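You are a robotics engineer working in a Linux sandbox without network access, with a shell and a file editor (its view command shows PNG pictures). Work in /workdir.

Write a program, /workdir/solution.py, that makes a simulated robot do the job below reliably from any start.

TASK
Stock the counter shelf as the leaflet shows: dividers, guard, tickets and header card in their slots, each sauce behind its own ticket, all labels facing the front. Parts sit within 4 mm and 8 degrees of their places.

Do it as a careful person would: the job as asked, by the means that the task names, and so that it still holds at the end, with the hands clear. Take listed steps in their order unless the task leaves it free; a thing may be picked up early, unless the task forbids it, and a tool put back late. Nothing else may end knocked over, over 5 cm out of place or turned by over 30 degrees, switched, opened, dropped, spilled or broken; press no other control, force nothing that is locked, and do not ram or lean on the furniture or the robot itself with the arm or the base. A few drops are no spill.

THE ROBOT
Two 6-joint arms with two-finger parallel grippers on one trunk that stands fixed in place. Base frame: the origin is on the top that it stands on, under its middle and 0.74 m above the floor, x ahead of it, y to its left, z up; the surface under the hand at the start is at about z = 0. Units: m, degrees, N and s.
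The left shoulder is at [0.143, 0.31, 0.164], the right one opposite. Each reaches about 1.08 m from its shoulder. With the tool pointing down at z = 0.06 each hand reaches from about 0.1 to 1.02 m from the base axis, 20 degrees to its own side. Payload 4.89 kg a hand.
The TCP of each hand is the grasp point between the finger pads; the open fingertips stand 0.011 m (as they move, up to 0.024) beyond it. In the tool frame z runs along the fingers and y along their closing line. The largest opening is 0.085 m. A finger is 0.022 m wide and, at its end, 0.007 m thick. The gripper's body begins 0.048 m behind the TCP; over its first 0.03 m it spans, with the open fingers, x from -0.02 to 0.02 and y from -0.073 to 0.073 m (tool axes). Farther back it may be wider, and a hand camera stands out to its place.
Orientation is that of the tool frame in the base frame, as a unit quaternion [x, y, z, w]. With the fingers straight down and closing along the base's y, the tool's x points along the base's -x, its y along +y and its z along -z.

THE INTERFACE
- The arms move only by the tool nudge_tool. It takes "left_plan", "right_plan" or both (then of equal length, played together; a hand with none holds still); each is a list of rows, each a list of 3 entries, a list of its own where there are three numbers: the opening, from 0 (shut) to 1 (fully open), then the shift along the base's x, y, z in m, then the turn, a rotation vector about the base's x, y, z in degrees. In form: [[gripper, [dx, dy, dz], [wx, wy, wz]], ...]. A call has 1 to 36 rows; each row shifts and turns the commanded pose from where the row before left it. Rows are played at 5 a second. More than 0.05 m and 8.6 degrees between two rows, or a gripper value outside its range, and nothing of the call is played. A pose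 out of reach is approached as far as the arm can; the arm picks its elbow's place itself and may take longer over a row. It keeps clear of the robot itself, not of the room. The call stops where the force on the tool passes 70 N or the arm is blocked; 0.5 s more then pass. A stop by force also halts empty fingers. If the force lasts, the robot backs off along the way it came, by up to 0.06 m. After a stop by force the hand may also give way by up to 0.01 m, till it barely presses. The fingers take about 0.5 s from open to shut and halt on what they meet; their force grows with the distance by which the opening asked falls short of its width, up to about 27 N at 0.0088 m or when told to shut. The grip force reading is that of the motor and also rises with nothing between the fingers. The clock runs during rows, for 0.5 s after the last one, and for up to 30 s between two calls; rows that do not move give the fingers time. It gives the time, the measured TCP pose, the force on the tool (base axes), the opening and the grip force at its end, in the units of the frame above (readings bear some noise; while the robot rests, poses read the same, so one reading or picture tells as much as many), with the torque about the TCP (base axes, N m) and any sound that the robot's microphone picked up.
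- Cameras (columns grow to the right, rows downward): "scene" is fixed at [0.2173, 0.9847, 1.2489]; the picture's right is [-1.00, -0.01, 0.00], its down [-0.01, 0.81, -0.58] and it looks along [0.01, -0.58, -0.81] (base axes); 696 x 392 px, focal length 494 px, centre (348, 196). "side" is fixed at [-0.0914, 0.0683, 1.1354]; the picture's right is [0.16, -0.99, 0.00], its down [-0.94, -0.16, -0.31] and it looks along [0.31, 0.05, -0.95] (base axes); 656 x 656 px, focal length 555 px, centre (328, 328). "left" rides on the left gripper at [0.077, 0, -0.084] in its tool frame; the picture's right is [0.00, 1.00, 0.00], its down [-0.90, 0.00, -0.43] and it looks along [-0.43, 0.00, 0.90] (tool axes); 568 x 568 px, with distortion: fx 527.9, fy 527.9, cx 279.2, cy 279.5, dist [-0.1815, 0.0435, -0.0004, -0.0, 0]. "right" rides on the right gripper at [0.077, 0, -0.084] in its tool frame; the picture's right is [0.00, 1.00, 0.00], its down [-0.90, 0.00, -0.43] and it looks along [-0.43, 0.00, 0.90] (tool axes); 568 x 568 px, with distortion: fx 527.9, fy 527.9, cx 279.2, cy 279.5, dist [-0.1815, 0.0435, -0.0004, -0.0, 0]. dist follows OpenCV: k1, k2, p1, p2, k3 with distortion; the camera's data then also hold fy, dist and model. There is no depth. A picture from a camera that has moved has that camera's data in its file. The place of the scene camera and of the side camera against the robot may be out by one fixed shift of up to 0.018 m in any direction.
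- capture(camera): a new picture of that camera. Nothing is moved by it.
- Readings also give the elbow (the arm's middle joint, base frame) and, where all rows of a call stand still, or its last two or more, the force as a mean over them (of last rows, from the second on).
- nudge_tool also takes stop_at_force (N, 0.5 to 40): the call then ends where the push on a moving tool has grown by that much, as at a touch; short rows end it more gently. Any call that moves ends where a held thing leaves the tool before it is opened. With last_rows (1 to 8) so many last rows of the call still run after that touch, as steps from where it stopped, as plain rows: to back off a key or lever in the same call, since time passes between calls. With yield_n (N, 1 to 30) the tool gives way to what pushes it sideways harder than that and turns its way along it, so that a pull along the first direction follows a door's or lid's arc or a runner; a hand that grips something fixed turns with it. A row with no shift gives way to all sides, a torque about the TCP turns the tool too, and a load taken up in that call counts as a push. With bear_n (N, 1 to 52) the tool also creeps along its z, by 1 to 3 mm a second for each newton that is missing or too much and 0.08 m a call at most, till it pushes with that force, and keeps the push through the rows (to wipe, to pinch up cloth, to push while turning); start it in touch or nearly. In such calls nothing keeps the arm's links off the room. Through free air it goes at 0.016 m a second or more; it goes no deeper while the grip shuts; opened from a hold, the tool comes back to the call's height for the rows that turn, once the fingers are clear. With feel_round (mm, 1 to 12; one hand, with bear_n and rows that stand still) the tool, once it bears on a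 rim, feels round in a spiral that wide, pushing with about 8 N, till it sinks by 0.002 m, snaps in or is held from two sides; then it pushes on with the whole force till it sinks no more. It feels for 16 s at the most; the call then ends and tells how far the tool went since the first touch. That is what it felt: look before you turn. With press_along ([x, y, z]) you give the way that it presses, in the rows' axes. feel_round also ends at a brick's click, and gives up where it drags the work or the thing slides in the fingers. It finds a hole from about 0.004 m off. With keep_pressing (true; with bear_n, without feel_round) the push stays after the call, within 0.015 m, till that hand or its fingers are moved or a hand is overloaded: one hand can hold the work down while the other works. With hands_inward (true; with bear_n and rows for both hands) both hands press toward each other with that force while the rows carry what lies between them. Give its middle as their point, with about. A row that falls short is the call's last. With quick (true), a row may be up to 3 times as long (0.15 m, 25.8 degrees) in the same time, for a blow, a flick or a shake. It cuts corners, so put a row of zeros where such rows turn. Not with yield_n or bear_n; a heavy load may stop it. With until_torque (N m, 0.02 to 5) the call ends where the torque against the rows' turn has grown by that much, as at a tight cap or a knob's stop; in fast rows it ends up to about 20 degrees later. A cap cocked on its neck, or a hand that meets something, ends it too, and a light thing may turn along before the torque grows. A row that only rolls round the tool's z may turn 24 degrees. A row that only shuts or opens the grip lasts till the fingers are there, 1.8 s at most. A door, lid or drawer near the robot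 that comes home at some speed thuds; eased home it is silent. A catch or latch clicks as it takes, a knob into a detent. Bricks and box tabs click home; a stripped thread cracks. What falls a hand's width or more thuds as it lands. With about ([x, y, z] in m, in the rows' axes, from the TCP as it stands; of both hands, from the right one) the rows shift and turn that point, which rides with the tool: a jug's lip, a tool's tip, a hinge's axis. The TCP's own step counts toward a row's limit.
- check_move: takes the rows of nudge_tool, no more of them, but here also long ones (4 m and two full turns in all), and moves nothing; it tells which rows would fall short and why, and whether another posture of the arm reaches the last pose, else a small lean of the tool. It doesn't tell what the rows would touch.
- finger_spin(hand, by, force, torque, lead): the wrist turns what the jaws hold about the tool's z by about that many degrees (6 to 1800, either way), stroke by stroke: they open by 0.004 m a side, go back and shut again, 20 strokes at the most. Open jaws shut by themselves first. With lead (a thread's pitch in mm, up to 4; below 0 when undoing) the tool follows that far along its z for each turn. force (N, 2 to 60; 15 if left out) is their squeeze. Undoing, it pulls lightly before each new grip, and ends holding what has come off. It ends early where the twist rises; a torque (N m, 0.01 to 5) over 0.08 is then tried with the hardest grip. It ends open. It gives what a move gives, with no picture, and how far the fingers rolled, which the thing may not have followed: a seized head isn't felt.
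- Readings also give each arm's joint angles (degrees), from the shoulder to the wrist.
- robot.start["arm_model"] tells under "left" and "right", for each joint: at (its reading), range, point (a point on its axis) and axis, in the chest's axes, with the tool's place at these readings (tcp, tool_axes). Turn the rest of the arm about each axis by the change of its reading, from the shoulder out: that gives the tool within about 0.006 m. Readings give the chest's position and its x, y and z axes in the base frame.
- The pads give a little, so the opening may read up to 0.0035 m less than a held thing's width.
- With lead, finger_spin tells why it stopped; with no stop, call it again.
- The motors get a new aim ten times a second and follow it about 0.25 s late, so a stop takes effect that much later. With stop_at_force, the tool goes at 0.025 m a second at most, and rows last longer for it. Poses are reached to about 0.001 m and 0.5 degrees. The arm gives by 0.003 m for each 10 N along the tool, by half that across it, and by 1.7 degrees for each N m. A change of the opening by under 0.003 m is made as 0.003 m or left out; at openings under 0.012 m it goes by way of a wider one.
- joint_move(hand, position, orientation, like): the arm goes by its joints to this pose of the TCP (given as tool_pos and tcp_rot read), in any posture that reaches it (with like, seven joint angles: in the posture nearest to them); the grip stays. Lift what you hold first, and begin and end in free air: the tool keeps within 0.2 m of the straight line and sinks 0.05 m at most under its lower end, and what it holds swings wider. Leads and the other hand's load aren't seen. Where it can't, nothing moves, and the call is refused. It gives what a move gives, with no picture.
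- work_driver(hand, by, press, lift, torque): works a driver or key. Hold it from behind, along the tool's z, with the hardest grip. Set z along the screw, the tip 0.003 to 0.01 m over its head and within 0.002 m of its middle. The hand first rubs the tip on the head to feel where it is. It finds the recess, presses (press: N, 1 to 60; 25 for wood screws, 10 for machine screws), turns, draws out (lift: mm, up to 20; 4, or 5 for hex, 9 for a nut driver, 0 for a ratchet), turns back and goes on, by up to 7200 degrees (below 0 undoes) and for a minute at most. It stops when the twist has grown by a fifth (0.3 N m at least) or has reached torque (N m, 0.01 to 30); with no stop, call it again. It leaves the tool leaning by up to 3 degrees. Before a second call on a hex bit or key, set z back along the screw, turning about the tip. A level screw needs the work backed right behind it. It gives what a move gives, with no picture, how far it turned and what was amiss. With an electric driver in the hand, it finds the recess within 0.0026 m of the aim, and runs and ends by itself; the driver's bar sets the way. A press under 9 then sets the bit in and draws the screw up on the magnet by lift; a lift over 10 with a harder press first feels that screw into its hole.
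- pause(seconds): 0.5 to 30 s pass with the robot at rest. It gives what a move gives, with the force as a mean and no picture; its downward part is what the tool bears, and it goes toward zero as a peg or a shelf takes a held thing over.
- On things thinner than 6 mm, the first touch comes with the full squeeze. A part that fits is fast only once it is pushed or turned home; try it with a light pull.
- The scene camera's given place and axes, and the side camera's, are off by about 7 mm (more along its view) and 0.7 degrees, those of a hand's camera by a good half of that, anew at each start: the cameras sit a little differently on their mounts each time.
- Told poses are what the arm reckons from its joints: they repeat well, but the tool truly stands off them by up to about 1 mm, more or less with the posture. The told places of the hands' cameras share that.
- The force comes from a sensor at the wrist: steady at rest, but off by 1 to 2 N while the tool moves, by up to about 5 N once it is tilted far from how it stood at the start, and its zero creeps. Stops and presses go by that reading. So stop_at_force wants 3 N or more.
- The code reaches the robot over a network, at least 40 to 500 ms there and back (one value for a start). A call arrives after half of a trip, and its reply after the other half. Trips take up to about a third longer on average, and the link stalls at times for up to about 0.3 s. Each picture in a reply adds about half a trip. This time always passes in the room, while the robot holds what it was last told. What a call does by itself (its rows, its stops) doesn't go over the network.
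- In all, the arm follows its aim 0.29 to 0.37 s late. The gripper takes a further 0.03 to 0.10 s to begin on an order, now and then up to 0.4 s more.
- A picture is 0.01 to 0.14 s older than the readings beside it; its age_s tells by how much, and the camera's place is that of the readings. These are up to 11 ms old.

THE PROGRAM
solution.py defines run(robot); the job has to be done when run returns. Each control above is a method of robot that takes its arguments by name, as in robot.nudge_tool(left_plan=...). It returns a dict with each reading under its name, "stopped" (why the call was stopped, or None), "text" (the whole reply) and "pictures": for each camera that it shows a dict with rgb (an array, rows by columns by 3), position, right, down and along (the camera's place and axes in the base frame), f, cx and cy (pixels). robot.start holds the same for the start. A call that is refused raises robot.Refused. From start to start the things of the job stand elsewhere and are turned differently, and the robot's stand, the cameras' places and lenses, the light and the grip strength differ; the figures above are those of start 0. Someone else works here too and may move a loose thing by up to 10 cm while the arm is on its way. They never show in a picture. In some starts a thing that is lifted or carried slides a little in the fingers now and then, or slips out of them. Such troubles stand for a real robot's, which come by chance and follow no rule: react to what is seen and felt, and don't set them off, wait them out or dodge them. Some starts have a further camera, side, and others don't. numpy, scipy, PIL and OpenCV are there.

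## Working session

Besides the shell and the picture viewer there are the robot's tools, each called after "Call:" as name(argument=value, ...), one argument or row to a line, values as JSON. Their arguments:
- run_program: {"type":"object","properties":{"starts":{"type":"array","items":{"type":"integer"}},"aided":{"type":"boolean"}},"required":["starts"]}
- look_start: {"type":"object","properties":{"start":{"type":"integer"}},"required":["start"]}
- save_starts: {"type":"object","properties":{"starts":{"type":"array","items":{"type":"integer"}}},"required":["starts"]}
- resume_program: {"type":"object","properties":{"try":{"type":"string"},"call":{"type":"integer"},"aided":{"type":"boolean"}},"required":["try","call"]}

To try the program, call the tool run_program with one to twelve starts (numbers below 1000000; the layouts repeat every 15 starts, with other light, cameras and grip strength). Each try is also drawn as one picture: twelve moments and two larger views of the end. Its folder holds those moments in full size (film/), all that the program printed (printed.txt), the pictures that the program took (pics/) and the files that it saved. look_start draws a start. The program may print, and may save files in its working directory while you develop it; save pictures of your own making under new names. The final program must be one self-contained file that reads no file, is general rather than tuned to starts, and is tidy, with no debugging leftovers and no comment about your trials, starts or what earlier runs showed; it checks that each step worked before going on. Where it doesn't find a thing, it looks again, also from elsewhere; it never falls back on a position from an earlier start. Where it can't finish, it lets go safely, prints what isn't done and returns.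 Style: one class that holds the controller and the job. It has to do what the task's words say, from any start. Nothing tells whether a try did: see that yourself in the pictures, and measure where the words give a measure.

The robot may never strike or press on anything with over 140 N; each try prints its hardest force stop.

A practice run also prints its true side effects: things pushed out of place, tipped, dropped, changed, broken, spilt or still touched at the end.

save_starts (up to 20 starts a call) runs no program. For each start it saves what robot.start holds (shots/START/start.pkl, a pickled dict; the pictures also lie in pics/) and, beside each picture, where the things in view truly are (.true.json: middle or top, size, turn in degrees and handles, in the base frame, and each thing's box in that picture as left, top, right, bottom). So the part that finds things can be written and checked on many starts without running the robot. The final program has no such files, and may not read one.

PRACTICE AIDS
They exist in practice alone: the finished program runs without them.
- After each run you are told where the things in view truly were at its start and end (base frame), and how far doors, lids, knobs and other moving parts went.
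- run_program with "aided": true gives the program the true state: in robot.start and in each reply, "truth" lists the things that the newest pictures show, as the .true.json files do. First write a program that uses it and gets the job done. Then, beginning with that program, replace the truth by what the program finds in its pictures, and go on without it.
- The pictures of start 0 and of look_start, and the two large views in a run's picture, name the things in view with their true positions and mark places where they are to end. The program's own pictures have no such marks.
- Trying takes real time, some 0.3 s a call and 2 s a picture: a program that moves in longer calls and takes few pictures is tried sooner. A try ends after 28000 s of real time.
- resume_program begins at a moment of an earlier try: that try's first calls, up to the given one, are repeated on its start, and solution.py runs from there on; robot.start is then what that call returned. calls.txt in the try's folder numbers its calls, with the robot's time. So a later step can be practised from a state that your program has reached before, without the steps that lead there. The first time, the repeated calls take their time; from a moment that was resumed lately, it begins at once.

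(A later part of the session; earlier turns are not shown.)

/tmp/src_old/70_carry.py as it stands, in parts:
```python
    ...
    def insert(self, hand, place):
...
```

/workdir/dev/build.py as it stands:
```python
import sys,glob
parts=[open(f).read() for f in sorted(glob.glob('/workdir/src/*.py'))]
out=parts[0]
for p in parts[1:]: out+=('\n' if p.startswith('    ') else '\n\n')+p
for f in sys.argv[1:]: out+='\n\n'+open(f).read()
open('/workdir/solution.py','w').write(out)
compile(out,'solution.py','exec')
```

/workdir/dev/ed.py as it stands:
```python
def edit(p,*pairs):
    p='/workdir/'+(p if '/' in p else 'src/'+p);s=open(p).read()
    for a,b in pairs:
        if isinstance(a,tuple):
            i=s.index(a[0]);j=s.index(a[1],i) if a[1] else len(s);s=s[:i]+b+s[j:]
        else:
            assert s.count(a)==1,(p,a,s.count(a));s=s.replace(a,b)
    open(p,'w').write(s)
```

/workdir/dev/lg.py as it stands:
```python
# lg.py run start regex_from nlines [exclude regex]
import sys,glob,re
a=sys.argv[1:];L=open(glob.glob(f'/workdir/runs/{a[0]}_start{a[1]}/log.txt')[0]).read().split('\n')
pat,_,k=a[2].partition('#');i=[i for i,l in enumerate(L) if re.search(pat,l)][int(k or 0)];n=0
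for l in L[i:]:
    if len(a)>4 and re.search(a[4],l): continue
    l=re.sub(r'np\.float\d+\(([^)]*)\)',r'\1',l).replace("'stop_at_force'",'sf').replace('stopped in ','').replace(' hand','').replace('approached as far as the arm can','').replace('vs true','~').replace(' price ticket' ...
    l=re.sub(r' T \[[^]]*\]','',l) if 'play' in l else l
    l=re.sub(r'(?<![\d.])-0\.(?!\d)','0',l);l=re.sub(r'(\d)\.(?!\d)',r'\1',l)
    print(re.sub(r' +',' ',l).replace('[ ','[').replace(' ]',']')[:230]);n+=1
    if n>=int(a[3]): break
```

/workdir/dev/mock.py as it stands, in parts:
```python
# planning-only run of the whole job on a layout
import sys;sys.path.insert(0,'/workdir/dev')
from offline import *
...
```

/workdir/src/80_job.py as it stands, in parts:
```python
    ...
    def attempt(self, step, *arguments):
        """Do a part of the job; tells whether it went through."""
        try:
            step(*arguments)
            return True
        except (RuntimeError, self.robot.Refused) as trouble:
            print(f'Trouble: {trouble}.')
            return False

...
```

View /tmp/m.png

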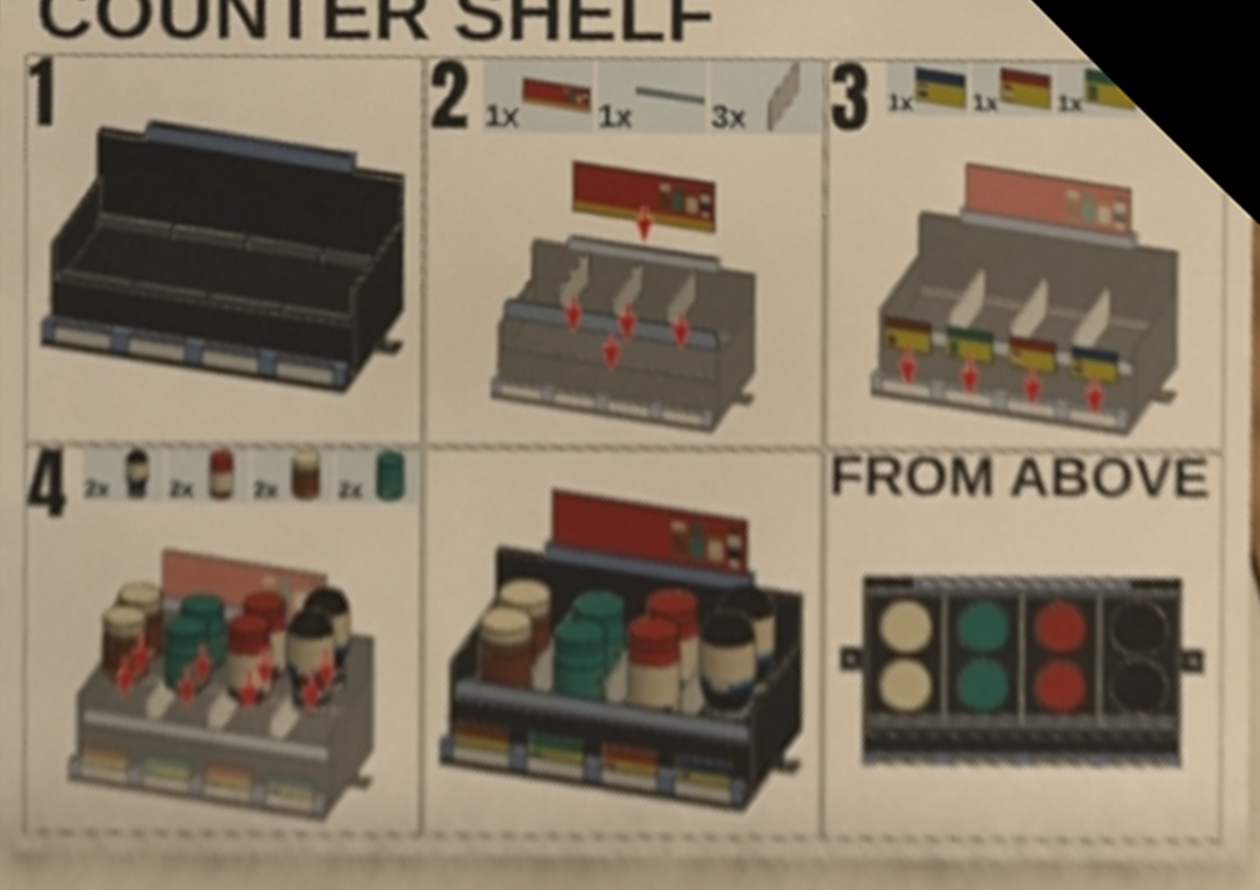

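```bash
cd /workdir/dev && cat > /tmp/e.py <<'EOF'
import sys;sys.path.insert(0,'/workdir/dev')
from ed import edit
edit('80_job.py',("except (RuntimeError, self.robot.Refused) as trouble","except (RuntimeError, ValueError, cv2.error, self.robot.Refused) as trouble"))
EOF
python3 /tmp/e.py; cd ..; python3 dev/build.py; python3 - <<'EOF'
import ast,re
s=open('/workdir/solution.py').read();t=ast.parse(s)
names=[]
for n in ast.walk(t):
    if isinstance(n,(ast.FunctionDef,ast.ClassDef)): names.append(n.name)
for n in t.body:
    if isinstance(n,ast.Assign): names+=[x.id for tg in n.targets for x in ast.walk(tg) if isinstance(x,ast.Name)]
    if isinstance(n,(ast.Import,ast.ImportFrom)): names+=[a.asname or a.name for a in n.names]
print('unused',[n for n in names if len(re.findall(r'\b'+n+r'\b',s))<2])
for f in ast.walk(t):
    if isinstance(f,ast.FunctionDef):
        st={x.id for x in ast.walk(f) if isinstance(x,ast.Name) and isinstance(x.ctx,ast.Store)}|{a.arg for a in f.args.args};ld={x.id for x in ast.walk(f) if isinstance(x,ast.Name) and isinstance(x.ctx,ast.Load)}
        if st-ld-{'_','self'}: print(f.name,st-ld-{'_','self'})
print(len(s.split('\n')),'lines; >120:',sum(len(l)>120 for l in s.split('\n')),'max',max(map(len,s.split('\n'))))
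EOF
python3 dev/mock.py 5 | cut -c1-200; python3 dev/build.py dev/hooks.py; rm -rf runs/01[2-9]_*/pics runs/02[0-1]_*/pics
```

```text
unused ['tilt_of', 'run', '__init__']
plan_carry {'cost'}
1824 lines; >120: 49 max 139
5: 55 L1 R4 div:r0(317,53,-0) div:r0(317,53,-0) div:r0(317,53,-0) hea:r0(359,53,-0) gua:r0(423,37,-0) ses:r9(272,52,-15) oys:l0(272,52,-0) SLIDE[17.4 10   0 ] pea:l0(272,52,15) hot:l9(272,52,15) tray4
```

Call:
run_program(
  starts=[32,37,38,39,40,41,42,43,44,45,46,49],
  aided=true,
)

```text
start 32: the program ran to its end; ended at 1414 s after 649 calls; force stops 0; side effects: none; picture: runs/025_start32/film.png
truly, at the start (base frame, m): shelf divider middle [0.252, -0.125, 0.032], turned -1.0 degrees; shelf divider middle [0.251, -0.173, 0.032], turned -1.0 degrees; shelf divider middle [0.25, -0.221, 0.032], turned -1.0 degrees; front guard middle [0.204, -0.319, 0.022], turned -1.0 degrees; header card middle [0.204, -0.274, 0.046], turned -1.0 degrees; peanut butter price ticket middle [0.07, -0.212, 0.028], turned -91.0 degrees; sesame paste price ticket middle [0.132, -0.213, 0.028], turned -91.0 degrees; hot pot dip price ticket middle [0.072, -0.134, 0.028], turned -91.0 degrees; oyster sauce price ticket middle [0.134, -0.135, 0.028], turned -91.0 degrees; small sesame paste jar middle [0.312, 0.565, 0.044], turned -66.0 degrees; small peanut butter jar middle [0.278, 0.495, 0.044], turned -151.0 degrees; small hot pot dip jar middle [0.244, 0.425, 0.052], turned -41.0 degrees; small peanut butter jar middle [0.382, 0.531, 0.044], turned 164.0 degrees; small sesame paste jar middle [0.348, 0.461, 0.044], turned -136.0 degrees; small hot pot dip jar middle [0.314, 0.391, 0.052], turned -101.0 degrees; small oyster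 sauce bottle middle [0.418, 0.427, 0.063], turned -171.0 degrees
truly, at the end (base frame, m): shelf divider middle [0.289, 0.044, 0.074], turned 0.0 degrees; shelf divider middle [0.289, 0.12, 0.074], turned 0.0 degrees; shelf divider middle [0.289, 0.196, 0.074], turned 0.0 degrees; front guard middle [0.22, 0.12, 0.064], turned -90.0 degrees; header card middle [0.361, 0.12, 0.188], turned -90.0 degrees; peanut butter price ticket middle [0.186, 0.234, 0.028], turned -90.0 degrees; sesame paste price ticket middle [0.186, 0.158, 0.028], turned -90.0 degrees; hot pot dip price ticket middle [0.186, 0.081, 0.028], turned -90.0 degrees; oyster sauce price ticket middle [0.186, 0.006, 0.028], turned -90.0 degrees; small sesame paste jar middle [0.318, 0.158, 0.09], turned -89.0 degrees; small peanut butter jar middle [0.319, 0.234, 0.09], turned -92.0 degrees; small hot pot dip jar middle [0.316, 0.083, 0.098], turned -89.0 degrees; small peanut butter jar middle [0.26, 0.233, 0.09], turned -90.0 degrees; small sesame paste jar middle [0.258, 0.156, 0.09], turned -93.0 degrees; small hot pot dip jar middle [0.259, 0.081, 0.098], turned -91.0 degrees; small oyster sauce bottle middle [0.317, 0.006, 0.109], turned -89.0 degrees
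The shelf is stocked.

start 37: the program ran to its end; ended at 528 s after 239 calls; force stops 0; side effects: none; picture: runs/025_start37/film.png
truly, at the start (base frame, m): shelf divider middle [0.416, -0.378, 0.032], turned -14.0 degrees; shelf divider middle [0.404, -0.425, 0.032], turned -14.0 degrees; shelf divider middle [0.392, -0.471, 0.032], turned -14.0 degrees; front guard middle [0.324, -0.556, 0.022], turned -14.0 degrees; header card middle [0.335, -0.512, 0.046], turned -14.0 degrees; peanut butter price ticket middle [0.219, -0.421, 0.028], turned -104.0 degrees; sesame paste price ticket middle [0.279, -0.436, 0.028], turned -104.0 degrees; hot pot dip price ticket middle [0.239, -0.345, 0.028], turned -104.0 degrees; oyster sauce price ticket middle [0.299, -0.36, 0.028], turned -104.0 degrees; small sesame paste jar middle [0.169, 0.293, 0.044], turned -36.0 degrees; small peanut butter jar middle [0.175, 0.215, 0.044], turned -121.0 degrees; small hot pot dip jar middle [0.181, 0.137, 0.052], turned -11.0 degrees; small peanut butter jar middle [0.247, 0.299, 0.044], turned -166.0 degrees; small sesame paste jar middle [0.253, 0.221, 0.044], turned -106.0 degrees; small hot pot dip jar middle [0.259, 0.143, 0.052], turned -71.0 degrees; small oyster sauce bottle middle [0.331, 0.227, 0.063], turned -141.0 degrees
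truly, at the end (base frame, m): shelf divider middle [0.339, -0.206, 0.074], turned 0.0 degrees; shelf divider middle [0.339, -0.13, 0.074], turned 0.0 degrees; shelf divider middle [0.339, -0.054, 0.074], turned 0.0 degrees; front guard middle [0.323, -0.559, 0.022], turned -14.0 degrees; header card middle [0.413, -0.392, 0.057], turned 106.0 degrees; peanut butter price ticket middle [0.219, -0.423, 0.028], turned -104.0 degrees; sesame paste price ticket middle [0.279, -0.438, 0.028], turned -104.0 degrees; hot pot dip price ticket middle [0.238, -0.347, 0.028], turned -104.0 degrees; oyster sauce price ticket middle [0.298, -0.363, 0.028], turned -104.0 degrees; small sesame paste jar middle [0.169, 0.293, 0.044], turned -36.0 degrees; small peanut butter jar middle [0.175, 0.215, 0.044], turned -121.0 degrees; small hot pot dip jar middle [0.181, 0.137, 0.052], turned -11.0 degrees; small peanut butter jar middle [0.247, 0.299, 0.044], turned -166.0 degrees; small sesame paste jar middle [0.253, 0.221, 0.044], turned -106.0 degrees; small hot pot dip jar middle [0.259, 0.143, 0.052], turned -71.0 degrees; small oyster sauce bottle middle [0.331, 0.227, 0.063], turned -141.0 degrees
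Trouble: the header is not where it was.
Trouble: the header has slipped out of the fingers.
Trouble: cannot find the header.
Not done: header, guard, peanut ticket, peanut, sesame ticket, sesame, hot pot ticket, hot pot, oyster ticket, oyster.

start 38: the program ran to its end; ended at 1586 s after 682 calls; force stops 0; side effects: none; picture: runs/025_start38/film.png
truly, at the start (base frame, m): shelf divider middle [0.378, -0.294, 0.032], turned -4.0 degrees; shelf divider middle [0.375, -0.342, 0.032], turned -4.0 degrees; shelf divider middle [0.372, -0.39, 0.032], turned -4.0 degrees; front guard middle [0.321, -0.486, 0.022], turned -4.0 degrees; header card middle [0.323, -0.441, 0.046], turned -4.0 degrees; peanut butter price ticket middle [0.192, -0.373, 0.028], turned -94.0 degrees; sesame paste price ticket middle [0.254, -0.376, 0.028], turned -94.0 degrees; hot pot dip price ticket middle [0.197, -0.295, 0.028], turned -94.0 degrees; oyster sauce price ticket middle [0.259, -0.299, 0.028], turned -94.0 degrees; small sesame paste jar middle [0.218, 0.408, 0.044], turned -37.0 degrees; small peanut butter jar middle [0.222, 0.33, 0.044], turned -122.0 degrees; small hot pot dip jar middle [0.226, 0.253, 0.052], turned -12.0 degrees; small peanut butter jar middle [0.296, 0.412, 0.044], turned -167.0 degrees; small sesame paste jar middle [0.3, 0.334, 0.044], turned -107.0 degrees; small hot pot dip jar middle [0.304, 0.256, 0.052], turned -72.0 degrees; small oyster sauce bottle middle [0.378, 0.338, 0.063], turned -142.0 degrees
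truly, at the end (base frame, m): shelf divider middle [0.339, -0.106, 0.074], turned 0.0 degrees; shelf divider middle [0.339, -0.03, 0.074], turned 0.0 degrees; shelf divider middle [0.339, 0.046, 0.074], turned 0.0 degrees; front guard middle [0.27, -0.03, 0.064], turned -90.0 degrees; header card middle [0.413, -0.03, 0.188], turned -90.0 degrees; peanut butter price ticket middle [0.236, 0.084, 0.028], turned -90.0 degrees; sesame paste price ticket middle [0.236, 0.008, 0.028], turned -90.0 degrees; hot pot dip price ticket middle [0.236, -0.068, 0.028], turned -90.0 degrees; oyster sauce price ticket middle [0.237, -0.144, 0.028], turned -90.0 degrees; small sesame paste jar middle [0.367, 0.008, 0.09], turned -92.0 degrees; small peanut butter jar middle [0.367, 0.084, 0.09], turned -93.0 degrees; small hot pot dip jar middle [0.309, -0.068, 0.098], turned -90.0 degrees; small peanut butter jar middle [0.309, 0.083, 0.09], turned -93.0 degrees; small sesame paste jar middle [0.309, 0.007, 0.09], turned -92.0 degrees; small hot pot dip jar middle [0.367, -0.069, 0.098], turned -89.0 degrees; small oyster sauce bottle middle [0.368, -0.143, 0.109], turned -90.0 degrees
The shelf is stocked.

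start 39: the program ran to its end; ended at 1576 s after 727 calls; force stops 0; side effects: none; picture: runs/025_start39/film.png
truly, at the start (base frame, m): shelf divider middle [0.362, -0.294, 0.032], turned -3.0 degrees; shelf divider middle [0.36, -0.342, 0.032], turned -3.0 degrees; shelf divider middle [0.357, -0.39, 0.032], turned -3.0 degrees; front guard middle [0.306, -0.486, 0.022], turned -3.0 degrees; header card middle [0.309, -0.442, 0.046], turned -3.0 degrees; peanut butter price ticket middle [0.177, -0.374, 0.028], turned -93.0 degrees; sesame paste price ticket middle [0.239, -0.377, 0.028], turned -93.0 degrees; hot pot dip price ticket middle [0.182, -0.296, 0.028], turned -93.0 degrees; oyster sauce price ticket middle [0.244, -0.3, 0.028], turned -93.0 degrees; small sesame paste jar middle [0.223, 0.37, 0.044], turned -33.0 degrees; small peanut butter jar middle [0.233, 0.292, 0.044], turned -118.0 degrees; small hot pot dip jar middle [0.243, 0.215, 0.052], turned -8.0 degrees; small peanut butter jar middle [0.301, 0.379, 0.044], turned -163.0 degrees; small sesame paste jar middle [0.311, 0.302, 0.044], turned -103.0 degrees; small hot pot dip jar middle [0.32, 0.225, 0.052], turned -68.0 degrees; small oyster sauce bottle middle [0.388, 0.312, 0.063], turned -138.0 degrees
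truly, at the end (base frame, m): shelf divider middle [0.339, -0.106, 0.074], turned 0.0 degrees; shelf divider middle [0.339, -0.03, 0.074], turned 0.0 degrees; shelf divider middle [0.339, 0.046, 0.074], turned 0.0 degrees; front guard middle [0.27, -0.03, 0.064], turned -90.0 degrees; header card middle [0.411, -0.031, 0.188], turned -90.0 degrees; peanut butter price ticket middle [0.236, 0.083, 0.028], turned -90.0 degrees; sesame paste price ticket middle [0.236, 0.008, 0.028], turned -90.0 degrees; hot pot dip price ticket middle [0.236, -0.068, 0.028], turned -90.0 degrees; oyster sauce price ticket middle [0.236, -0.144, 0.028], turned -90.0 degrees; small sesame paste jar middle [0.309, 0.007, 0.09], turned -91.0 degrees; small peanut butter jar middle [0.368, 0.084, 0.09], turned -89.0 degrees; small hot pot dip jar middle [0.309, -0.069, 0.098], turned -90.0 degrees; small peanut butter jar middle [0.309, 0.084, 0.09], turned -93.0 degrees; small sesame paste jar middle [0.368, 0.009, 0.09], turned -89.0 degrees; small hot pot dip jar middle [0.366, -0.068, 0.098], turned -90.0 degrees; small oyster sauce bottle middle [0.367, -0.145, 0.109], turned -90.0 degrees
The shelf is stocked.

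start 40: the program ran to its end; ended at 1619 s after 720 calls; force stops 0; side effects: none; picture: runs/025_start40/film.png
truly, at the start (base frame, m): shelf divider middle [0.393, -0.374, 0.032], turned -13.0 degrees; shelf divider middle [0.382, -0.421, 0.032], turned -13.0 degrees; shelf divider middle [0.372, -0.467, 0.032], turned -13.0 degrees; front guard middle [0.306, -0.554, 0.022], turned -13.0 degrees; header card middle [0.316, -0.51, 0.046], turned -13.0 degrees; peanut butter price ticket middle [0.197, -0.422, 0.028], turned -103.0 degrees; sesame paste price ticket middle [0.258, -0.436, 0.028], turned -103.0 degrees; hot pot dip price ticket middle [0.214, -0.346, 0.028], turned -103.0 degrees; oyster sauce price ticket middle [0.275, -0.36, 0.028], turned -103.0 degrees; small sesame paste jar middle [0.145, 0.254, 0.044], turned -37.0 degrees; small peanut butter jar middle [0.148, 0.176, 0.044], turned -122.0 degrees; small hot pot dip jar middle [0.152, 0.098, 0.052], turned -12.0 degrees; small peanut butter jar middle [0.223, 0.257, 0.044], turned -167.0 degrees; small sesame paste jar middle [0.226, 0.18, 0.044], turned -107.0 degrees; small hot pot dip jar middle [0.23, 0.102, 0.052], turned -72.0 degrees; small oyster sauce bottle middle [0.304, 0.183, 0.063], turned -142.0 degrees
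truly, at the end (base frame, m): shelf divider middle [0.339, -0.206, 0.074], turned 0.0 degrees; shelf divider middle [0.339, -0.13, 0.074], turned 0.0 degrees; shelf divider middle [0.339, -0.054, 0.074], turned 0.0 degrees; front guard middle [0.27, -0.131, 0.064], turned -90.0 degrees; header card middle [0.411, -0.131, 0.188], turned -90.0 degrees; peanut butter price ticket middle [0.236, -0.015, 0.028], turned -90.0 degrees; sesame paste price ticket middle [0.236, -0.092, 0.028], turned -90.0 degrees; hot pot dip price ticket middle [0.236, -0.168, 0.028], turned -90.0 degrees; oyster sauce price ticket middle [0.236, -0.245, 0.028], turned -90.0 degrees; small sesame paste jar middle [0.309, -0.093, 0.09], turned -91.0 degrees; small peanut butter jar middle [0.368, -0.016, 0.09], turned -93.0 degrees; small hot pot dip jar middle [0.367, -0.168, 0.098], turned -90.0 degrees; small peanut butter jar middle [0.309, -0.018, 0.09], turned -91.0 degrees; small sesame paste jar middle [0.368, -0.092, 0.09], turned -89.0 degrees; small hot pot dip jar middle [0.31, -0.168, 0.098], turned -90.0 degrees; small oyster sauce bottle middle [0.31, -0.244, 0.109], turned -91.0 degrees
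Trouble: the divider has slipped out of the fingers.
The shelf is stocked.

start 41: the program ran to its end; ended at 1637 s after 722 calls; force stops 0; side effects: none; picture: runs/025_start41/film.png
truly, at the start (base frame, m): shelf divider middle [0.396, -0.216, 0.032], turned 0.0 degrees; shelf divider middle [0.395, -0.264, 0.032], turned 0.0 degrees; shelf divider middle [0.395, -0.312, 0.032], turned 0.0 degrees; front guard middle [0.349, -0.411, 0.022], turned 0.0 degrees; header card middle [0.349, -0.366, 0.046], turned 0.0 degrees; peanut butter price ticket middle [0.215, -0.305, 0.028], turned -90.0 degrees; sesame paste price ticket middle [0.277, -0.306, 0.028], turned -90.0 degrees; hot pot dip price ticket middle [0.215, -0.227, 0.028], turned -90.0 degrees; oyster sauce price ticket middle [0.277, -0.228, 0.028], turned -90.0 degrees; small sesame paste jar middle [0.244, 0.413, 0.044], turned -35.0 degrees; small peanut butter jar middle [0.251, 0.335, 0.044], turned -120.0 degrees; small hot pot dip jar middle [0.258, 0.257, 0.052], turned -10.0 degrees; small peanut butter jar middle [0.322, 0.42, 0.044], turned -165.0 degrees; small sesame paste jar middle [0.329, 0.342, 0.044], turned -105.0 degrees; small hot pot dip jar middle [0.336, 0.264, 0.052], turned -70.0 degrees; small oyster sauce bottle middle [0.407, 0.349, 0.063], turned -140.0 degrees
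truly, at the end (base frame, m): shelf divider middle [0.339, -0.056, 0.074], turned 0.0 degrees; shelf divider middle [0.339, 0.02, 0.074], turned 0.0 degrees; shelf divider middle [0.339, 0.096, 0.074], turned 0.0 degrees; front guard middle [0.27, 0.021, 0.064], turned -90.0 degrees; header card middle [0.411, 0.02, 0.188], turned -90.0 degrees; peanut butter price ticket middle [0.236, 0.133, 0.028], turned -90.0 degrees; sesame paste price ticket middle [0.237, 0.058, 0.028], turned -90.0 degrees; hot pot dip price ticket middle [0.237, -0.018, 0.028], turned -90.0 degrees; oyster sauce price ticket middle [0.236, -0.094, 0.028], turned -90.0 degrees; small sesame paste jar middle [0.231, 0.429, 0.044], turned -36.0 degrees; small peanut butter jar middle [0.367, 0.134, 0.09], turned -88.0 degrees; small hot pot dip jar middle [0.367, -0.018, 0.098], turned -89.0 degrees; small peanut butter jar middle [0.309, 0.134, 0.09], turned -91.0 degrees; small sesame paste jar middle [0.367, 0.058, 0.09], turned -88.0 degrees; small hot pot dip jar middle [0.311, -0.018, 0.098], turned -89.0 degrees; small oyster sauce bottle middle [0.366, -0.094, 0.109], turned -92.0 degrees
Trouble: the sesame has slipped out of the fingers.
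Trouble: cannot get the sesame into its place.
Not done: sesame.

start 42: the program ran to its end; ended at 1589 s after 674 calls; force stops 0; side effects: none; picture: runs/025_start42/film.png
truly, at the start (base frame, m): shelf divider middle [0.416, -0.318, 0.032], turned -15.0 degrees; shelf divider middle [0.404, -0.365, 0.032], turned -15.0 degrees; shelf divider middle [0.392, -0.411, 0.032], turned -15.0 degrees; front guard middle [0.323, -0.495, 0.022], turned -15.0 degrees; header card middle [0.335, -0.452, 0.046], turned -15.0 degrees; peanut butter price ticket middle [0.219, -0.36, 0.028], turned -105.0 degrees; sesame paste price ticket middle [0.279, -0.375, 0.028], turned -105.0 degrees; hot pot dip price ticket middle [0.239, -0.284, 0.028], turned -105.0 degrees; oyster sauce price ticket middle [0.299, -0.3, 0.028], turned -105.0 degrees; small sesame paste jar middle [0.277, 0.428, 0.044], turned -61.0 degrees; small peanut butter jar middle [0.25, 0.355, 0.044], turned -146.0 degrees; small hot pot dip jar middle [0.222, 0.282, 0.052], turned -36.0 degrees; small peanut butter jar middle [0.35, 0.401, 0.044], turned 169.0 degrees; small sesame paste jar middle [0.323, 0.328, 0.044], turned -131.0 degrees; small hot pot dip jar middle [0.295, 0.255, 0.052], turned -96.0 degrees; small oyster sauce bottle middle [0.396, 0.3, 0.063], turned -166.0 degrees
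truly, at the end (base frame, m): shelf divider middle [0.339, -0.106, 0.074], turned 0.0 degrees; shelf divider middle [0.339, -0.03, 0.074], turned 0.0 degrees; shelf divider middle [0.339, 0.046, 0.074], turned 0.0 degrees; front guard middle [0.27, -0.03, 0.064], turned -90.0 degrees; header card middle [0.411, -0.03, 0.188], turned -90.0 degrees; peanut butter price ticket middle [0.236, 0.084, 0.028], turned -90.0 degrees; sesame paste price ticket middle [0.236, 0.009, 0.028], turned -90.0 degrees; hot pot dip price ticket middle [0.237, -0.067, 0.028], turned -90.0 degrees; oyster sauce price ticket middle [0.236, -0.144, 0.028], turned -90.0 degrees; small sesame paste jar middle [0.368, 0.008, 0.09], turned -91.0 degrees; small peanut butter jar middle [0.368, 0.084, 0.09], turned -92.0 degrees; small hot pot dip jar middle [0.367, -0.068, 0.098], turned -89.0 degrees; small peanut butter jar middle [0.31, 0.084, 0.09], turned -89.0 degrees; small sesame paste jar middle [0.31, 0.006, 0.09], turned -92.0 degrees; small hot pot dip jar middle [0.309, -0.068, 0.098], turned -89.0 degrees; small oyster sauce bottle middle [0.367, -0.144, 0.109], turned -91.0 degrees
Trouble: the divider has slipped out of the fingers.
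The shelf is stocked.

start 43: the program ran to its end; ended at 1564 s after 670 calls; force stops 0; side effects: none; picture: runs/025_start43/film.png
truly, at the start (base frame, m): shelf divider middle [0.353, -0.349, 0.032], turned 4.0 degrees; shelf divider middle [0.356, -0.397, 0.032], turned 4.0 degrees; shelf divider middle [0.359, -0.445, 0.032], turned 4.0 degrees; front guard middle [0.321, -0.547, 0.022], turned 4.0 degrees; header card middle [0.318, -0.502, 0.046], turned 4.0 degrees; peanut butter price ticket middle [0.179, -0.451, 0.028], turned -86.0 degrees; sesame paste price ticket middle [0.241, -0.447, 0.028], turned -86.0 degrees; hot pot dip price ticket middle [0.174, -0.373, 0.028], turned -86.0 degrees; oyster sauce price ticket middle [0.236, -0.369, 0.028], turned -86.0 degrees; small sesame paste jar middle [0.157, 0.237, 0.044], turned -27.0 degrees; small peanut butter jar middle [0.174, 0.161, 0.044], turned -112.0 degrees; small hot pot dip jar middle [0.192, 0.085, 0.052], turned -2.0 degrees; small peanut butter jar middle [0.233, 0.255, 0.044], turned -157.0 degrees; small sesame paste jar middle [0.25, 0.179, 0.044], turned -97.0 degrees; small hot pot dip jar middle [0.268, 0.103, 0.052], turned -62.0 degrees; small oyster sauce bottle middle [0.326, 0.197, 0.063], turned -132.0 degrees
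truly, at the end (base frame, m): shelf divider middle [0.339, -0.206, 0.074], turned 0.0 degrees; shelf divider middle [0.339, -0.131, 0.074], turned 0.0 degrees; shelf divider middle [0.339, -0.054, 0.074], turned 0.0 degrees; front guard middle [0.27, -0.13, 0.064], turned -90.0 degrees; header card middle [0.411, -0.13, 0.188], turned -90.0 degrees; peanut butter price ticket middle [0.236, -0.017, 0.028], turned -90.0 degrees; sesame paste price ticket middle [0.237, -0.093, 0.028], turned -90.0 degrees; hot pot dip price ticket middle [0.236, -0.168, 0.028], turned -90.0 degrees; oyster sauce price ticket middle [0.236, -0.244, 0.028], turned -90.0 degrees; small sesame paste jar middle [0.309, -0.091, 0.09], turned -89.0 degrees; small peanut butter jar middle [0.367, -0.017, 0.09], turned -90.0 degrees; small hot pot dip jar middle [0.367, -0.168, 0.098], turned -91.0 degrees; small peanut butter jar middle [0.309, -0.017, 0.09], turned -91.0 degrees; small sesame paste jar middle [0.367, -0.091, 0.09], turned -89.0 degrees; small hot pot dip jar middle [0.309, -0.169, 0.098], turned -89.0 degrees; small oyster sauce bottle middle [0.367, -0.244, 0.109], turned -89.0 degrees
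The shelf is stocked.

start 44: the program ran to its end; ended at 1464 s after 639 calls; force stops 0; side effects: none; picture: runs/025_start44/film.png
truly, at the start (base frame, m): shelf divider middle [0.341, -0.194, 0.032], turned 25.0 degrees; shelf divider middle [0.361, -0.237, 0.032], turned 25.0 degrees; shelf divider middle [0.382, -0.28, 0.032], turned 25.0 degrees; front guard middle [0.383, -0.389, 0.022], turned 25.0 degrees; header card middle [0.364, -0.348, 0.046], turned 25.0 degrees; peanut butter price ticket middle [0.216, -0.352, 0.028], turned -65.0 degrees; sesame paste price ticket middle [0.272, -0.325, 0.028], turned -65.0 degrees; hot pot dip price ticket middle [0.183, -0.281, 0.028], turned -65.0 degrees; oyster sauce price ticket middle [0.239, -0.255, 0.028], turned -65.0 degrees; small sesame paste jar middle [0.402, 0.477, 0.044], turned -65.0 degrees; small peanut butter jar middle [0.369, 0.406, 0.044], turned -150.0 degrees; small hot pot dip jar middle [0.336, 0.335, 0.052], turned -40.0 degrees; small peanut butter jar middle [0.472, 0.444, 0.044], turned 165.0 degrees; small sesame paste jar middle [0.44, 0.373, 0.044], turned -135.0 degrees; small hot pot dip jar middle [0.407, 0.303, 0.052], turned -100.0 degrees; small oyster sauce bottle middle [0.511, 0.341, 0.063], turned -170.0 degrees
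truly, at the end (base frame, m): shelf divider middle [0.34, -0.006, 0.074], turned 0.0 degrees; shelf divider middle [0.339, 0.07, 0.074], turned 0.0 degrees; shelf divider middle [0.339, 0.146, 0.074], turned 0.0 degrees; front guard middle [0.27, 0.07, 0.064], turned -90.0 degrees; header card middle [0.411, 0.069, 0.188], turned -90.0 degrees; peanut butter price ticket middle [0.236, 0.183, 0.028], turned -91.0 degrees; sesame paste price ticket middle [0.236, 0.109, 0.028], turned -90.0 degrees; hot pot dip price ticket middle [0.237, 0.032, 0.028], turned -90.0 degrees; oyster sauce price ticket middle [0.237, -0.044, 0.028], turned -90.0 degrees; small sesame paste jar middle [0.31, 0.108, 0.09], turned -93.0 degrees; small peanut butter jar middle [0.309, 0.183, 0.09], turned -92.0 degrees; small hot pot dip jar middle [0.367, 0.033, 0.098], turned -89.0 degrees; small peanut butter jar middle [0.366, 0.183, 0.09], turned -90.0 degrees; small sesame paste jar middle [0.368, 0.108, 0.09], turned -88.0 degrees; small hot pot dip jar middle [0.31, 0.032, 0.098], turned -89.0 degrees; small oyster sauce bottle middle [0.368, -0.046, 0.109], turned -92.0 degrees
The shelf is stocked.

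start 45: the program ran to its end; ended at 1453 s after 664 calls; force stops 0; side effects: none; picture: runs/025_start45/film.png
truly, at the start (base frame, m): shelf divider middle [0.254, -0.102, 0.032], turned 8.0 degrees; shelf divider middle [0.261, -0.15, 0.032], turned 8.0 degrees; shelf divider middle [0.267, -0.198, 0.032], turned 8.0 degrees; front guard middle [0.236, -0.302, 0.022], turned 8.0 degrees; header card middle [0.23, -0.257, 0.046], turned 8.0 degrees; peanut butter price ticket middle [0.088, -0.216, 0.028], turned -82.0 degrees; sesame paste price ticket middle [0.149, -0.208, 0.028], turned -82.0 degrees; hot pot dip price ticket middle [0.077, -0.139, 0.028], turned -82.0 degrees; oyster sauce price ticket middle [0.139, -0.13, 0.028], turned -82.0 degrees; small sesame paste jar middle [0.28, 0.579, 0.044], turned -68.0 degrees; small peanut butter jar middle [0.243, 0.51, 0.044], turned -153.0 degrees; small hot pot dip jar middle [0.207, 0.441, 0.052], turned -43.0 degrees; small peanut butter jar middle [0.349, 0.543, 0.044], turned 162.0 degrees; small sesame paste jar middle [0.312, 0.474, 0.044], turned -138.0 degrees; small hot pot dip jar middle [0.276, 0.405, 0.052], turned -103.0 degrees; small oyster sauce bottle middle [0.382, 0.437, 0.063], turned -173.0 degrees
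truly, at the end (base frame, m): shelf divider middle [0.289, 0.044, 0.074], turned 0.0 degrees; shelf divider middle [0.289, 0.12, 0.074], turned 0.0 degrees; shelf divider middle [0.289, 0.196, 0.074], turned 0.0 degrees; front guard middle [0.22, 0.12, 0.064], turned -90.0 degrees; header card middle [0.361, 0.12, 0.188], turned -90.0 degrees; peanut butter price ticket middle [0.186, 0.234, 0.028], turned -90.0 degrees; sesame paste price ticket middle [0.186, 0.158, 0.028], turned -90.0 degrees; hot pot dip price ticket middle [0.187, 0.083, 0.028], turned -90.0 degrees; oyster sauce price ticket middle [0.186, 0.007, 0.028], turned -90.0 degrees; small sesame paste jar middle [0.318, 0.158, 0.09], turned -89.0 degrees; small peanut butter jar middle [0.317, 0.233, 0.09], turned -89.0 degrees; small hot pot dip jar middle [0.26, 0.081, 0.098], turned -92.0 degrees; small peanut butter jar middle [0.259, 0.233, 0.09], turned -90.0 degrees; small sesame paste jar middle [0.259, 0.157, 0.09], turned -92.0 degrees; small hot pot dip jar middle [0.317, 0.082, 0.098], turned -90.0 degrees; small oyster sauce bottle middle [0.317, 0.006, 0.109], turned -90.0 degrees
The shelf is stocked.

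start 46: the program ran to its end; ended at 1717 s after 773 calls; force stops 0; side effects: none; picture: runs/025_start46/film.png
truly, at the start (base frame, m): shelf divider middle [0.343, -0.236, 0.032], turned 17.0 degrees; shelf divider middle [0.357, -0.282, 0.032], turned 17.0 degrees; shelf divider middle [0.372, -0.328, 0.032], turned 17.0 degrees; front guard middle [0.359, -0.436, 0.022], turned 17.0 degrees; header card middle [0.345, -0.393, 0.046], turned 17.0 degrees; peanut butter price ticket middle [0.198, -0.376, 0.028], turned -73.0 degrees; sesame paste price ticket middle [0.257, -0.358, 0.028], turned -73.0 degrees; hot pot dip price ticket middle [0.175, -0.302, 0.028], turned -73.0 degrees; oyster sauce price ticket middle [0.234, -0.283, 0.028], turned -73.0 degrees; small sesame paste jar middle [0.304, 0.421, 0.044], turned -20.0 degrees; small peanut butter jar middle [0.331, 0.348, 0.044], turned -105.0 degrees; small hot pot dip jar middle [0.358, 0.274, 0.052], turned 5.0 degrees; small peanut butter jar middle [0.378, 0.448, 0.044], turned -150.0 degrees; small sesame paste jar middle [0.404, 0.374, 0.044], turned -90.0 degrees; small hot pot dip jar middle [0.431, 0.301, 0.052], turned -55.0 degrees; small oyster sauce bottle middle [0.478, 0.401, 0.063], turned -125.0 degrees
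truly, at the end (base frame, m): shelf divider middle [0.339, -0.056, 0.074], turned 0.0 degrees; shelf divider middle [0.339, 0.02, 0.074], turned 0.0 degrees; shelf divider middle [0.339, 0.096, 0.074], turned 0.0 degrees; front guard middle [0.27, 0.02, 0.064], turned -90.0 degrees; header card middle [0.409, 0.02, 0.188], turned -90.0 degrees; peanut butter price ticket middle [0.236, 0.134, 0.028], turned -90.0 degrees; sesame paste price ticket middle [0.237, 0.059, 0.028], turned -90.0 degrees; hot pot dip price ticket middle [0.236, -0.018, 0.028], turned -90.0 degrees; oyster sauce price ticket middle [0.236, -0.093, 0.028], turned -90.0 degrees; small sesame paste jar middle [0.367, 0.057, 0.09], turned -92.0 degrees; small peanut butter jar middle [0.367, 0.134, 0.09], turned -89.0 degrees; small hot pot dip jar middle [0.309, -0.017, 0.098], turned -90.0 degrees; small peanut butter jar middle [0.309, 0.134, 0.09], turned -92.0 degrees; small sesame paste jar middle [0.309, 0.057, 0.09], turned -91.0 degrees; small hot pot dip jar middle [0.366, -0.019, 0.098], turned -91.0 degrees; small oyster sauce bottle middle [0.367, -0.094, 0.109], turned -90.0 degrees
Trouble: no way with the peanut ticket.
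Trouble: no way with the peanut ticket.
The shelf is stocked.

start 49: the program ran to its end; ended at 1403 s after 628 calls; force stops 0; side effects: none; picture: runs/025_start49/film.png
truly, at the start (base frame, m): shelf divider middle [0.345, -0.156, 0.032], turned -10.0 degrees; shelf divider middle [0.337, -0.203, 0.032], turned -10.0 degrees; shelf divider middle [0.328, -0.25, 0.032], turned -10.0 degrees; front guard middle [0.267, -0.34, 0.022], turned -10.0 degrees; header card middle [0.274, -0.296, 0.046], turned -10.0 degrees; sesame paste price ticket middle [0.213, -0.224, 0.028], turned -100.0 degrees; oyster sauce price ticket middle [0.227, -0.147, 0.028], turned -100.0 degrees; small sesame paste jar middle [0.269, 0.505, 0.044], turned -36.0 degrees; small peanut butter jar middle [0.274, 0.428, 0.044], turned -121.0 degrees; small hot pot dip jar middle [0.279, 0.35, 0.052], turned -11.0 degrees; small peanut butter jar middle [0.347, 0.51, 0.044], turned -166.0 degrees; small sesame paste jar middle [0.352, 0.432, 0.044], turned -106.0 degrees; small hot pot dip jar middle [0.357, 0.355, 0.052], turned -71.0 degrees; small oyster sauce bottle middle [0.43, 0.437, 0.063], turned -141.0 degrees; small oyster sauce bottle middle [0.435, 0.359, 0.063], turned -46.0 degrees; shelf leaflet middle [0.577, -0.248, 0.133], turned -91.0 degrees
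truly, at the end (base frame, m): shelf divider middle [0.289, -0.006, 0.074], turned 0.0 degrees; shelf divider middle [0.289, 0.07, 0.074], turned 0.0 degrees; shelf divider middle [0.289, 0.146, 0.074], turned 0.0 degrees; front guard middle [0.22, 0.07, 0.064], turned -90.0 degrees; header card middle [0.361, 0.07, 0.188], turned -90.0 degrees; peanut butter price ticket middle [0.186, 0.183, 0.028], turned -90.0 degrees; sesame paste price ticket middle [0.186, 0.108, 0.028], turned -89.0 degrees; hot pot dip price ticket middle [0.186, 0.032, 0.028], turned -90.0 degrees; oyster sauce price ticket middle [0.186, -0.043, 0.028], turned -90.0 degrees; small sesame paste jar middle [0.318, 0.109, 0.09], turned -88.0 degrees; small peanut butter jar middle [0.318, 0.184, 0.09], turned -90.0 degrees; small hot pot dip jar middle [0.26, 0.032, 0.098], turned -90.0 degrees; small peanut butter jar middle [0.259, 0.184, 0.09], turned -88.0 degrees; small sesame paste jar middle [0.259, 0.107, 0.09], turned -90.0 degrees; small hot pot dip jar middle [0.317, 0.031, 0.098], turned -89.0 degrees; small oyster sauce bottle middle [0.26, -0.045, 0.109], turned -91.0 degrees
The shelf is stocked.
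```

```bash
cd /workdir; for d in runs/025_*; do echo -n "$(stat -c %y $d/log.txt | cut -c12-16) "; done; echo; python3 dev/lg.py 025 37 '> deliver header' 80 'face|push_home|finger|^ +[a-z ]+ \[|withdraw|ticket =|guard =' | cut -c1-190 | head -48
```

```text
23:06 22:47 23:08 23:10 23:11 23:12 23:10 23:09 23:08 23:07 23:12 23:07 
> deliver header right tilt 0 at [0 0 67] t 355.8 call 173
 play r n19 t361 [334.6 -512.9 135.6] err [-0.1 0.4 0.7] [0.11 -0.23 0.08] F [-1 -0.3 -0.3] op 14.0 
pic 37 right t 361.1 call 176
< refit [v37] header = 0.64 [334.4 -515.2 8.3 -14.3] ~ [0.2 -0.8 -0.2] yaw 0.7 tilt 0/1.0
< refit [v37] header = 0.64 [334.4 -515.2 8.3 -14.3] ~ [0.2 -0.8 -0.2] yaw 0.7 tilt 0/1.0
< refit [v37] header = 0.51 [334.9 -513.7 8.3 -14.3] ~ [0.5 -0.1 -0.3] yaw 0.7 tilt 0/2.2
< refit [v37] header = 0.51 [334.9 -513.7 8.3 -14.3] ~ [0.5 -0.1 -0.3] yaw 0.7 tilt 0/2.2
< measure [v37] header = 0.64 [334.4 -515.2 8.3 -14.3] ~ [0.2 -0.8 -0.2] yaw 0.7 tilt 0/1.0
!! deliver the header is not where it was
> recover header t 361.1 call 176
 play r n8 t364 [334.6 -512.9 171.6] err [-0.2 0.3 0.5] [0.11 -0.23 0.08] F [-0.7 -0.6 -0.4] op 14.0 {sf: 12} 
 play r n30 t371 [-99 -290 687.8] err [0.5 0.4 1.1] [0.15 0.18 -0.02] F [-0.8 -0.2 0.1] op 14.0 
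> review_rack t 371.2 call 179
 play r n1 t373 [-99 -290 687.8] err [0.5 0.4 1.1] [0.15 0.18 -0.02] F [-0.7 -0.5 0.4] op 85.2 
 play r n33 t381 [366.8 -389.7 245] err [0.2 1.1 0.7] [-0.43 -0.04 0.02] F [-0.3 0.1 0.5] op 85.2 
pic 38 right t 381.3 call 183
 play r n19 t387 [283.5 -424.6 245] err [0.2 0.5 0.1] [0 -0.36 0.27] F [0.2 -0.4 0.3] op 85.2 
pic 39 right t 386.6 call 186
 play r n23 t393 [328.9 -533.2 245] err [1 0.6 0.6] [0.13 0.24 0.11] F [-0.9 -0.3 0.1] op 85.2 
pic 40 right t 392.6 call 189
 play r n52 t405 [419.6 -480.4 245] err [0.8 0.9 0.5] [0.05 0.28 -0.02] F [-0.7 -1.1 0.2] op 85.2 
pic 41 right t 405.2 call 193
< refit [v38,v39,v40,v41] header = 0.82 [333.8 -515.8 8.1 -14.3] ~ [-0.3 -1 -0.4] yaw 0.7 tilt 0/0.2
< refit [v38,v39,v40,v41] header = 0.82 [333.8 -515.8 8.1 -14.3] ~ [-0.3 -1 -0.4] yaw 0.7 tilt 0/0.2
< measure [v38,v39,v40,v41] header = 0.82 [333.8 -515.8 8.1 -14.3] ~ [-0.3 -1 -0.4] yaw 0.7 tilt 0/0.2
< review_rack = True 
> deliver header right tilt 0 at [0 0 67] t 405.2 call 194
 play r n1 t412 [419.6 -480.4 245] err [0.8 0.9 0.5] [0.05 0.28 -0.02] F [-0.5 -1 0] op 14.0 
 play r n12 t416 [333.7 -516.1 135.5] err [1.3 1 0.9] [-0.03 0.37 -0.03] F [-0.7 -0.4 0.9] op 14.0 
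 play r n1 t417 [333.7 -516.1 135.5] err [1.2 1 0.9] [-0.03 0.37 -0.03] F [-0.8 -0.8 0.8] op 14.0 
pic 42 right t 417.2 call 199
< refit [v42] header = 0.93 [333.8 -515.6 8.1 -14.3] ~ [-0.2 -0.6 -0.4] yaw 0.7 tilt 0/0.1
< refit [v42] header = 0.93 [333.8 -515.6 8.1 -14.3] ~ [-0.2 -0.6 -0.4] yaw 0.7 tilt 0/0.1
< measure [v42] header = 0.93 [333.8 -515.6 8.1 -14.3] ~ [-0.2 -0.6 -0.4] yaw 0.7 tilt 0/0.1
 play r n5 t420 [333.8 -515.7 115.5] err [0.9 0.8 1.2] [0.1 0.34 -0.02] F [-1 0.2 0.4] op 14.0 {sf: 8} 
 play r n8 t422 [333.8 -515.7 75.5] err [0.7 1 0.7] [0.1 0.34 -0.02] F [-0.6 -0.8 0.5] op 14.0 {sf: 6} 
 play r n1 t424 [333.8 -515.7 75.5] err [0.7 0.9 0.7] [0.1 0.34 -0.02] F [-0.8 -0.9 0.8] op 2.8 
 play r n5 t426 [333.8 -515.7 95.5] err [0.6 1.2 0.4] [0.1 0.34 -0.02] F [-0.8 0.1 -0.1] op 2.8 {sf: 15} 
 play r n56 t433 [409.3 -130.5 259.3] err [11.5 -237.8 0.2] [0.09 0.01 -148.19] F [-0.7 -0.5 0] op 0.0 row 30 (right): the held thing left the tool 
> recover header t 433.1 call 205
 play r n1 t435 [420.8 -368.3 259.5] err [0.1 0.2 -0.2] [0 0 0.1] F [-0.6 -0.7 -0.3] op 12.0 
 play r n13 t439 [420.8 -368.3 319.5] err [0.1 0.3 0] [0 0 0.1] F [-0.4 -0.2 -0.2] op 12.0 {sf: 12} 
 play r n26 t445 [-99 -290 687.8] err [0.1 0.1 -0.3] [0.32 0.03 -0.18] F [-0.6 -0.7 -0.3] op 12.0 
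> review_rack t 445.3 call 209
 play r n1 t448 [-99 -290 687.8] err [0.2 0.1 -0.4] [0.32 0.03 -0.18] F [-0.6 -0.3 0] op 85.2 
 play r n33 t456 [365.8 -392.8 245] err [-0.3 0 -0.1] [-0.08 0.09 0.12] F [-0.2 -0.5 0.3] op 85.2 
pic 43 right t 455.5 call 213
 play r n20 t461 [282.6 -428.1 245] err [0.1 0.5 -0.5] [0.02 -0.25 0.29] F [-0.6 -0.2 0.4] op 85.2 
```

```bash
cd /workdir && python3 dev/lg.py 025 41 'sesame has slipped' 200 'play|pic|face|push_home|finger|withdraw|refit|read_label|seat|sight' | cut -c1-170 | head -30; grep -B12 -m1 'no way with' runs/025_start46/log.txt | cut -c1-200 | sed -E 's/ T \[[^]]*\]//; s/ +/ /g'
```

```text
> recover sesame t 1097.1 call 520
> review_tray t 1110.4 call 525
< review_tray 
 tray [333.2 339.3 0 5.3] 
 peanut [251.9 334.5 4 -118.5] ~ [-0.1 -0.5 0] yaw 1.5 tilt 0/0.0
 peanut [323.3 420.2 4 -165.8] ~ [1.3 0.2 0] yaw -0.8 tilt 0/0.0
 sesame [330.4 341.8 4 -104.5] ~ [1.4 -0.2 0] yaw 0.5 tilt 0/0.0
 sesame [231.1 430.3 4 -37.7] ~ [0.1 1.3 0] yaw -1.7 tilt 0/0.0
> deliver sesame left tilt 0 at [0 0 82] t 1136.2 call 539
< measure [v94] sesame = 0.65 [329.1 342.3 4 -104.5] ~ [0.1 0.3 0] yaw 0.5 tilt 0/0.0
< check_place sesame = True done True [-0.8 -0.2 0 0 0 4.3] ~ [0 2.3 0.4] yaw 2.3 tilt 0/0.0
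> deliver peanut left tilt 0 at [0 0 82] t 1209.7 call 570
< measure [v99] peanut = 0.65 [251.7 335.1 4 -118.5] ~ [-0.3 0.1 0] yaw 1.5 tilt 0/0.0
< check_place peanut = True done True [-0.7 -0.6 0 0 0 0.4] ~ [-0.2 2.2 0.4] yaw -1.6 tilt 0/0.0
> deliver peanut left tilt 0 at [0 0 82] t 1288.6 call 600
< measure [v104] peanut = 0.66 [323.2 419.1 4.1 -165.8] ~ [1.2 -0.9 0.1] yaw -0.8 tilt 0/0.0
< check_place peanut = True done True [-0.1 0.4 0 0 0 -0.1] ~ [0.8 1.7 0.4] yaw 0.8 tilt 0/0.0
> recover sesame t 1350.2 call 627
> review_tray t 1363.1 call 629
< review_tray 
 tray [333.4 339 0 5.3] 
 sesame [230.7 430.1 4 -37] ~ [-0.3 1.1 0] yaw -1.0 tilt 0/0.0
> recover sesame t 1388.2 call 642
> review_tray t 1409.0 call 645
< review_tray 
 tray [333.5 339.2 0 5.3] 
 sesame [230.7 430.5 4 -37.2] ~ [-0.3 1.5 0] yaw -1.2 tilt 0/0.0
> recover sesame t 1432.2 call 657
> review_tray t 1454.8 call 660
< review_tray 
 play r n28 t575 [ -99. -290. 687.8] err [ 0.8 1.2 -0.3] [ 0.18 -0.15 -0.34] F [-0.3 0.1 0.5] op 85.2 
 play l n12 t578 [236.3 58.8 165.4] err [-0.5 -0.2 -0.3] [-0.16 0. -0. ] F [ 0.8 -1.2 0.4] op 14.1 {'stop_at_force': 12} 
> deliver peanut ticket left tilt 18 at [-8. 0. 55.] t 578.5 call 273
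 play l n26 t586 [ 196.3 -369.9 74.5] err [0.3 0. 0.2] [-0.22 0.16 0.22] F [0.7 0.3 0.9] op 14.1 
pic 49 left t 586.1 call 276
< refit [v49] peanut ticket = 0.92 [ 197.9 -377.5 8. -72.7] vs true [-1.1 -0.5 -0. ] yaw 0.3 tilt 0/0.0 peanut butter price ticket
< refit [v49] peanut ticket = 0.92 [ 197.9 -377.5 8. -72.7] vs true [-1.1 -0.5 -0. ] yaw 0.3 tilt 0/0.0 peanut butter price ticket
< measure [v49] peanut ticket = 0.92 [ 197.9 -377.5 8. -72.7] vs true [-1.1 -0.5 -0. ] yaw 0.3 tilt 0/0.0 peanut butter price ticket
 play l n6 t589 [ 195.6 -370.3 102.5] err [ 0.6 -0.3 -0.2] [-0.24 0.22 0.27] F [0.8 0.2 0.3] op 14.1 {'stop_at_force': 8} 
 play l n8 t592 [ 195.6 -370.3 62.5] err [ 0.6 -0.3 0.2] [-0.24 0.22 0.27] F [1.1 0.5 0.9] op 14.1 {'stop_at_force': 6} 
 play l n1 t593 [ 195.6 -370.3 62.5] err [ 0.6 -0.3 0.2] [-0.24 0.22 0.27] F [1.3 0.4 1. ] op 1.5 
 play l n4 t595 [ 195.6 -370.3 82.5] err [ 0.7 -0.1 -0.4] [-0.24 0.22 0.27] F [ 0.8 0.3 -0.4] op 1.5 {'stop_at_force': 15} 
!! deliver no way with the peanut ticket
```

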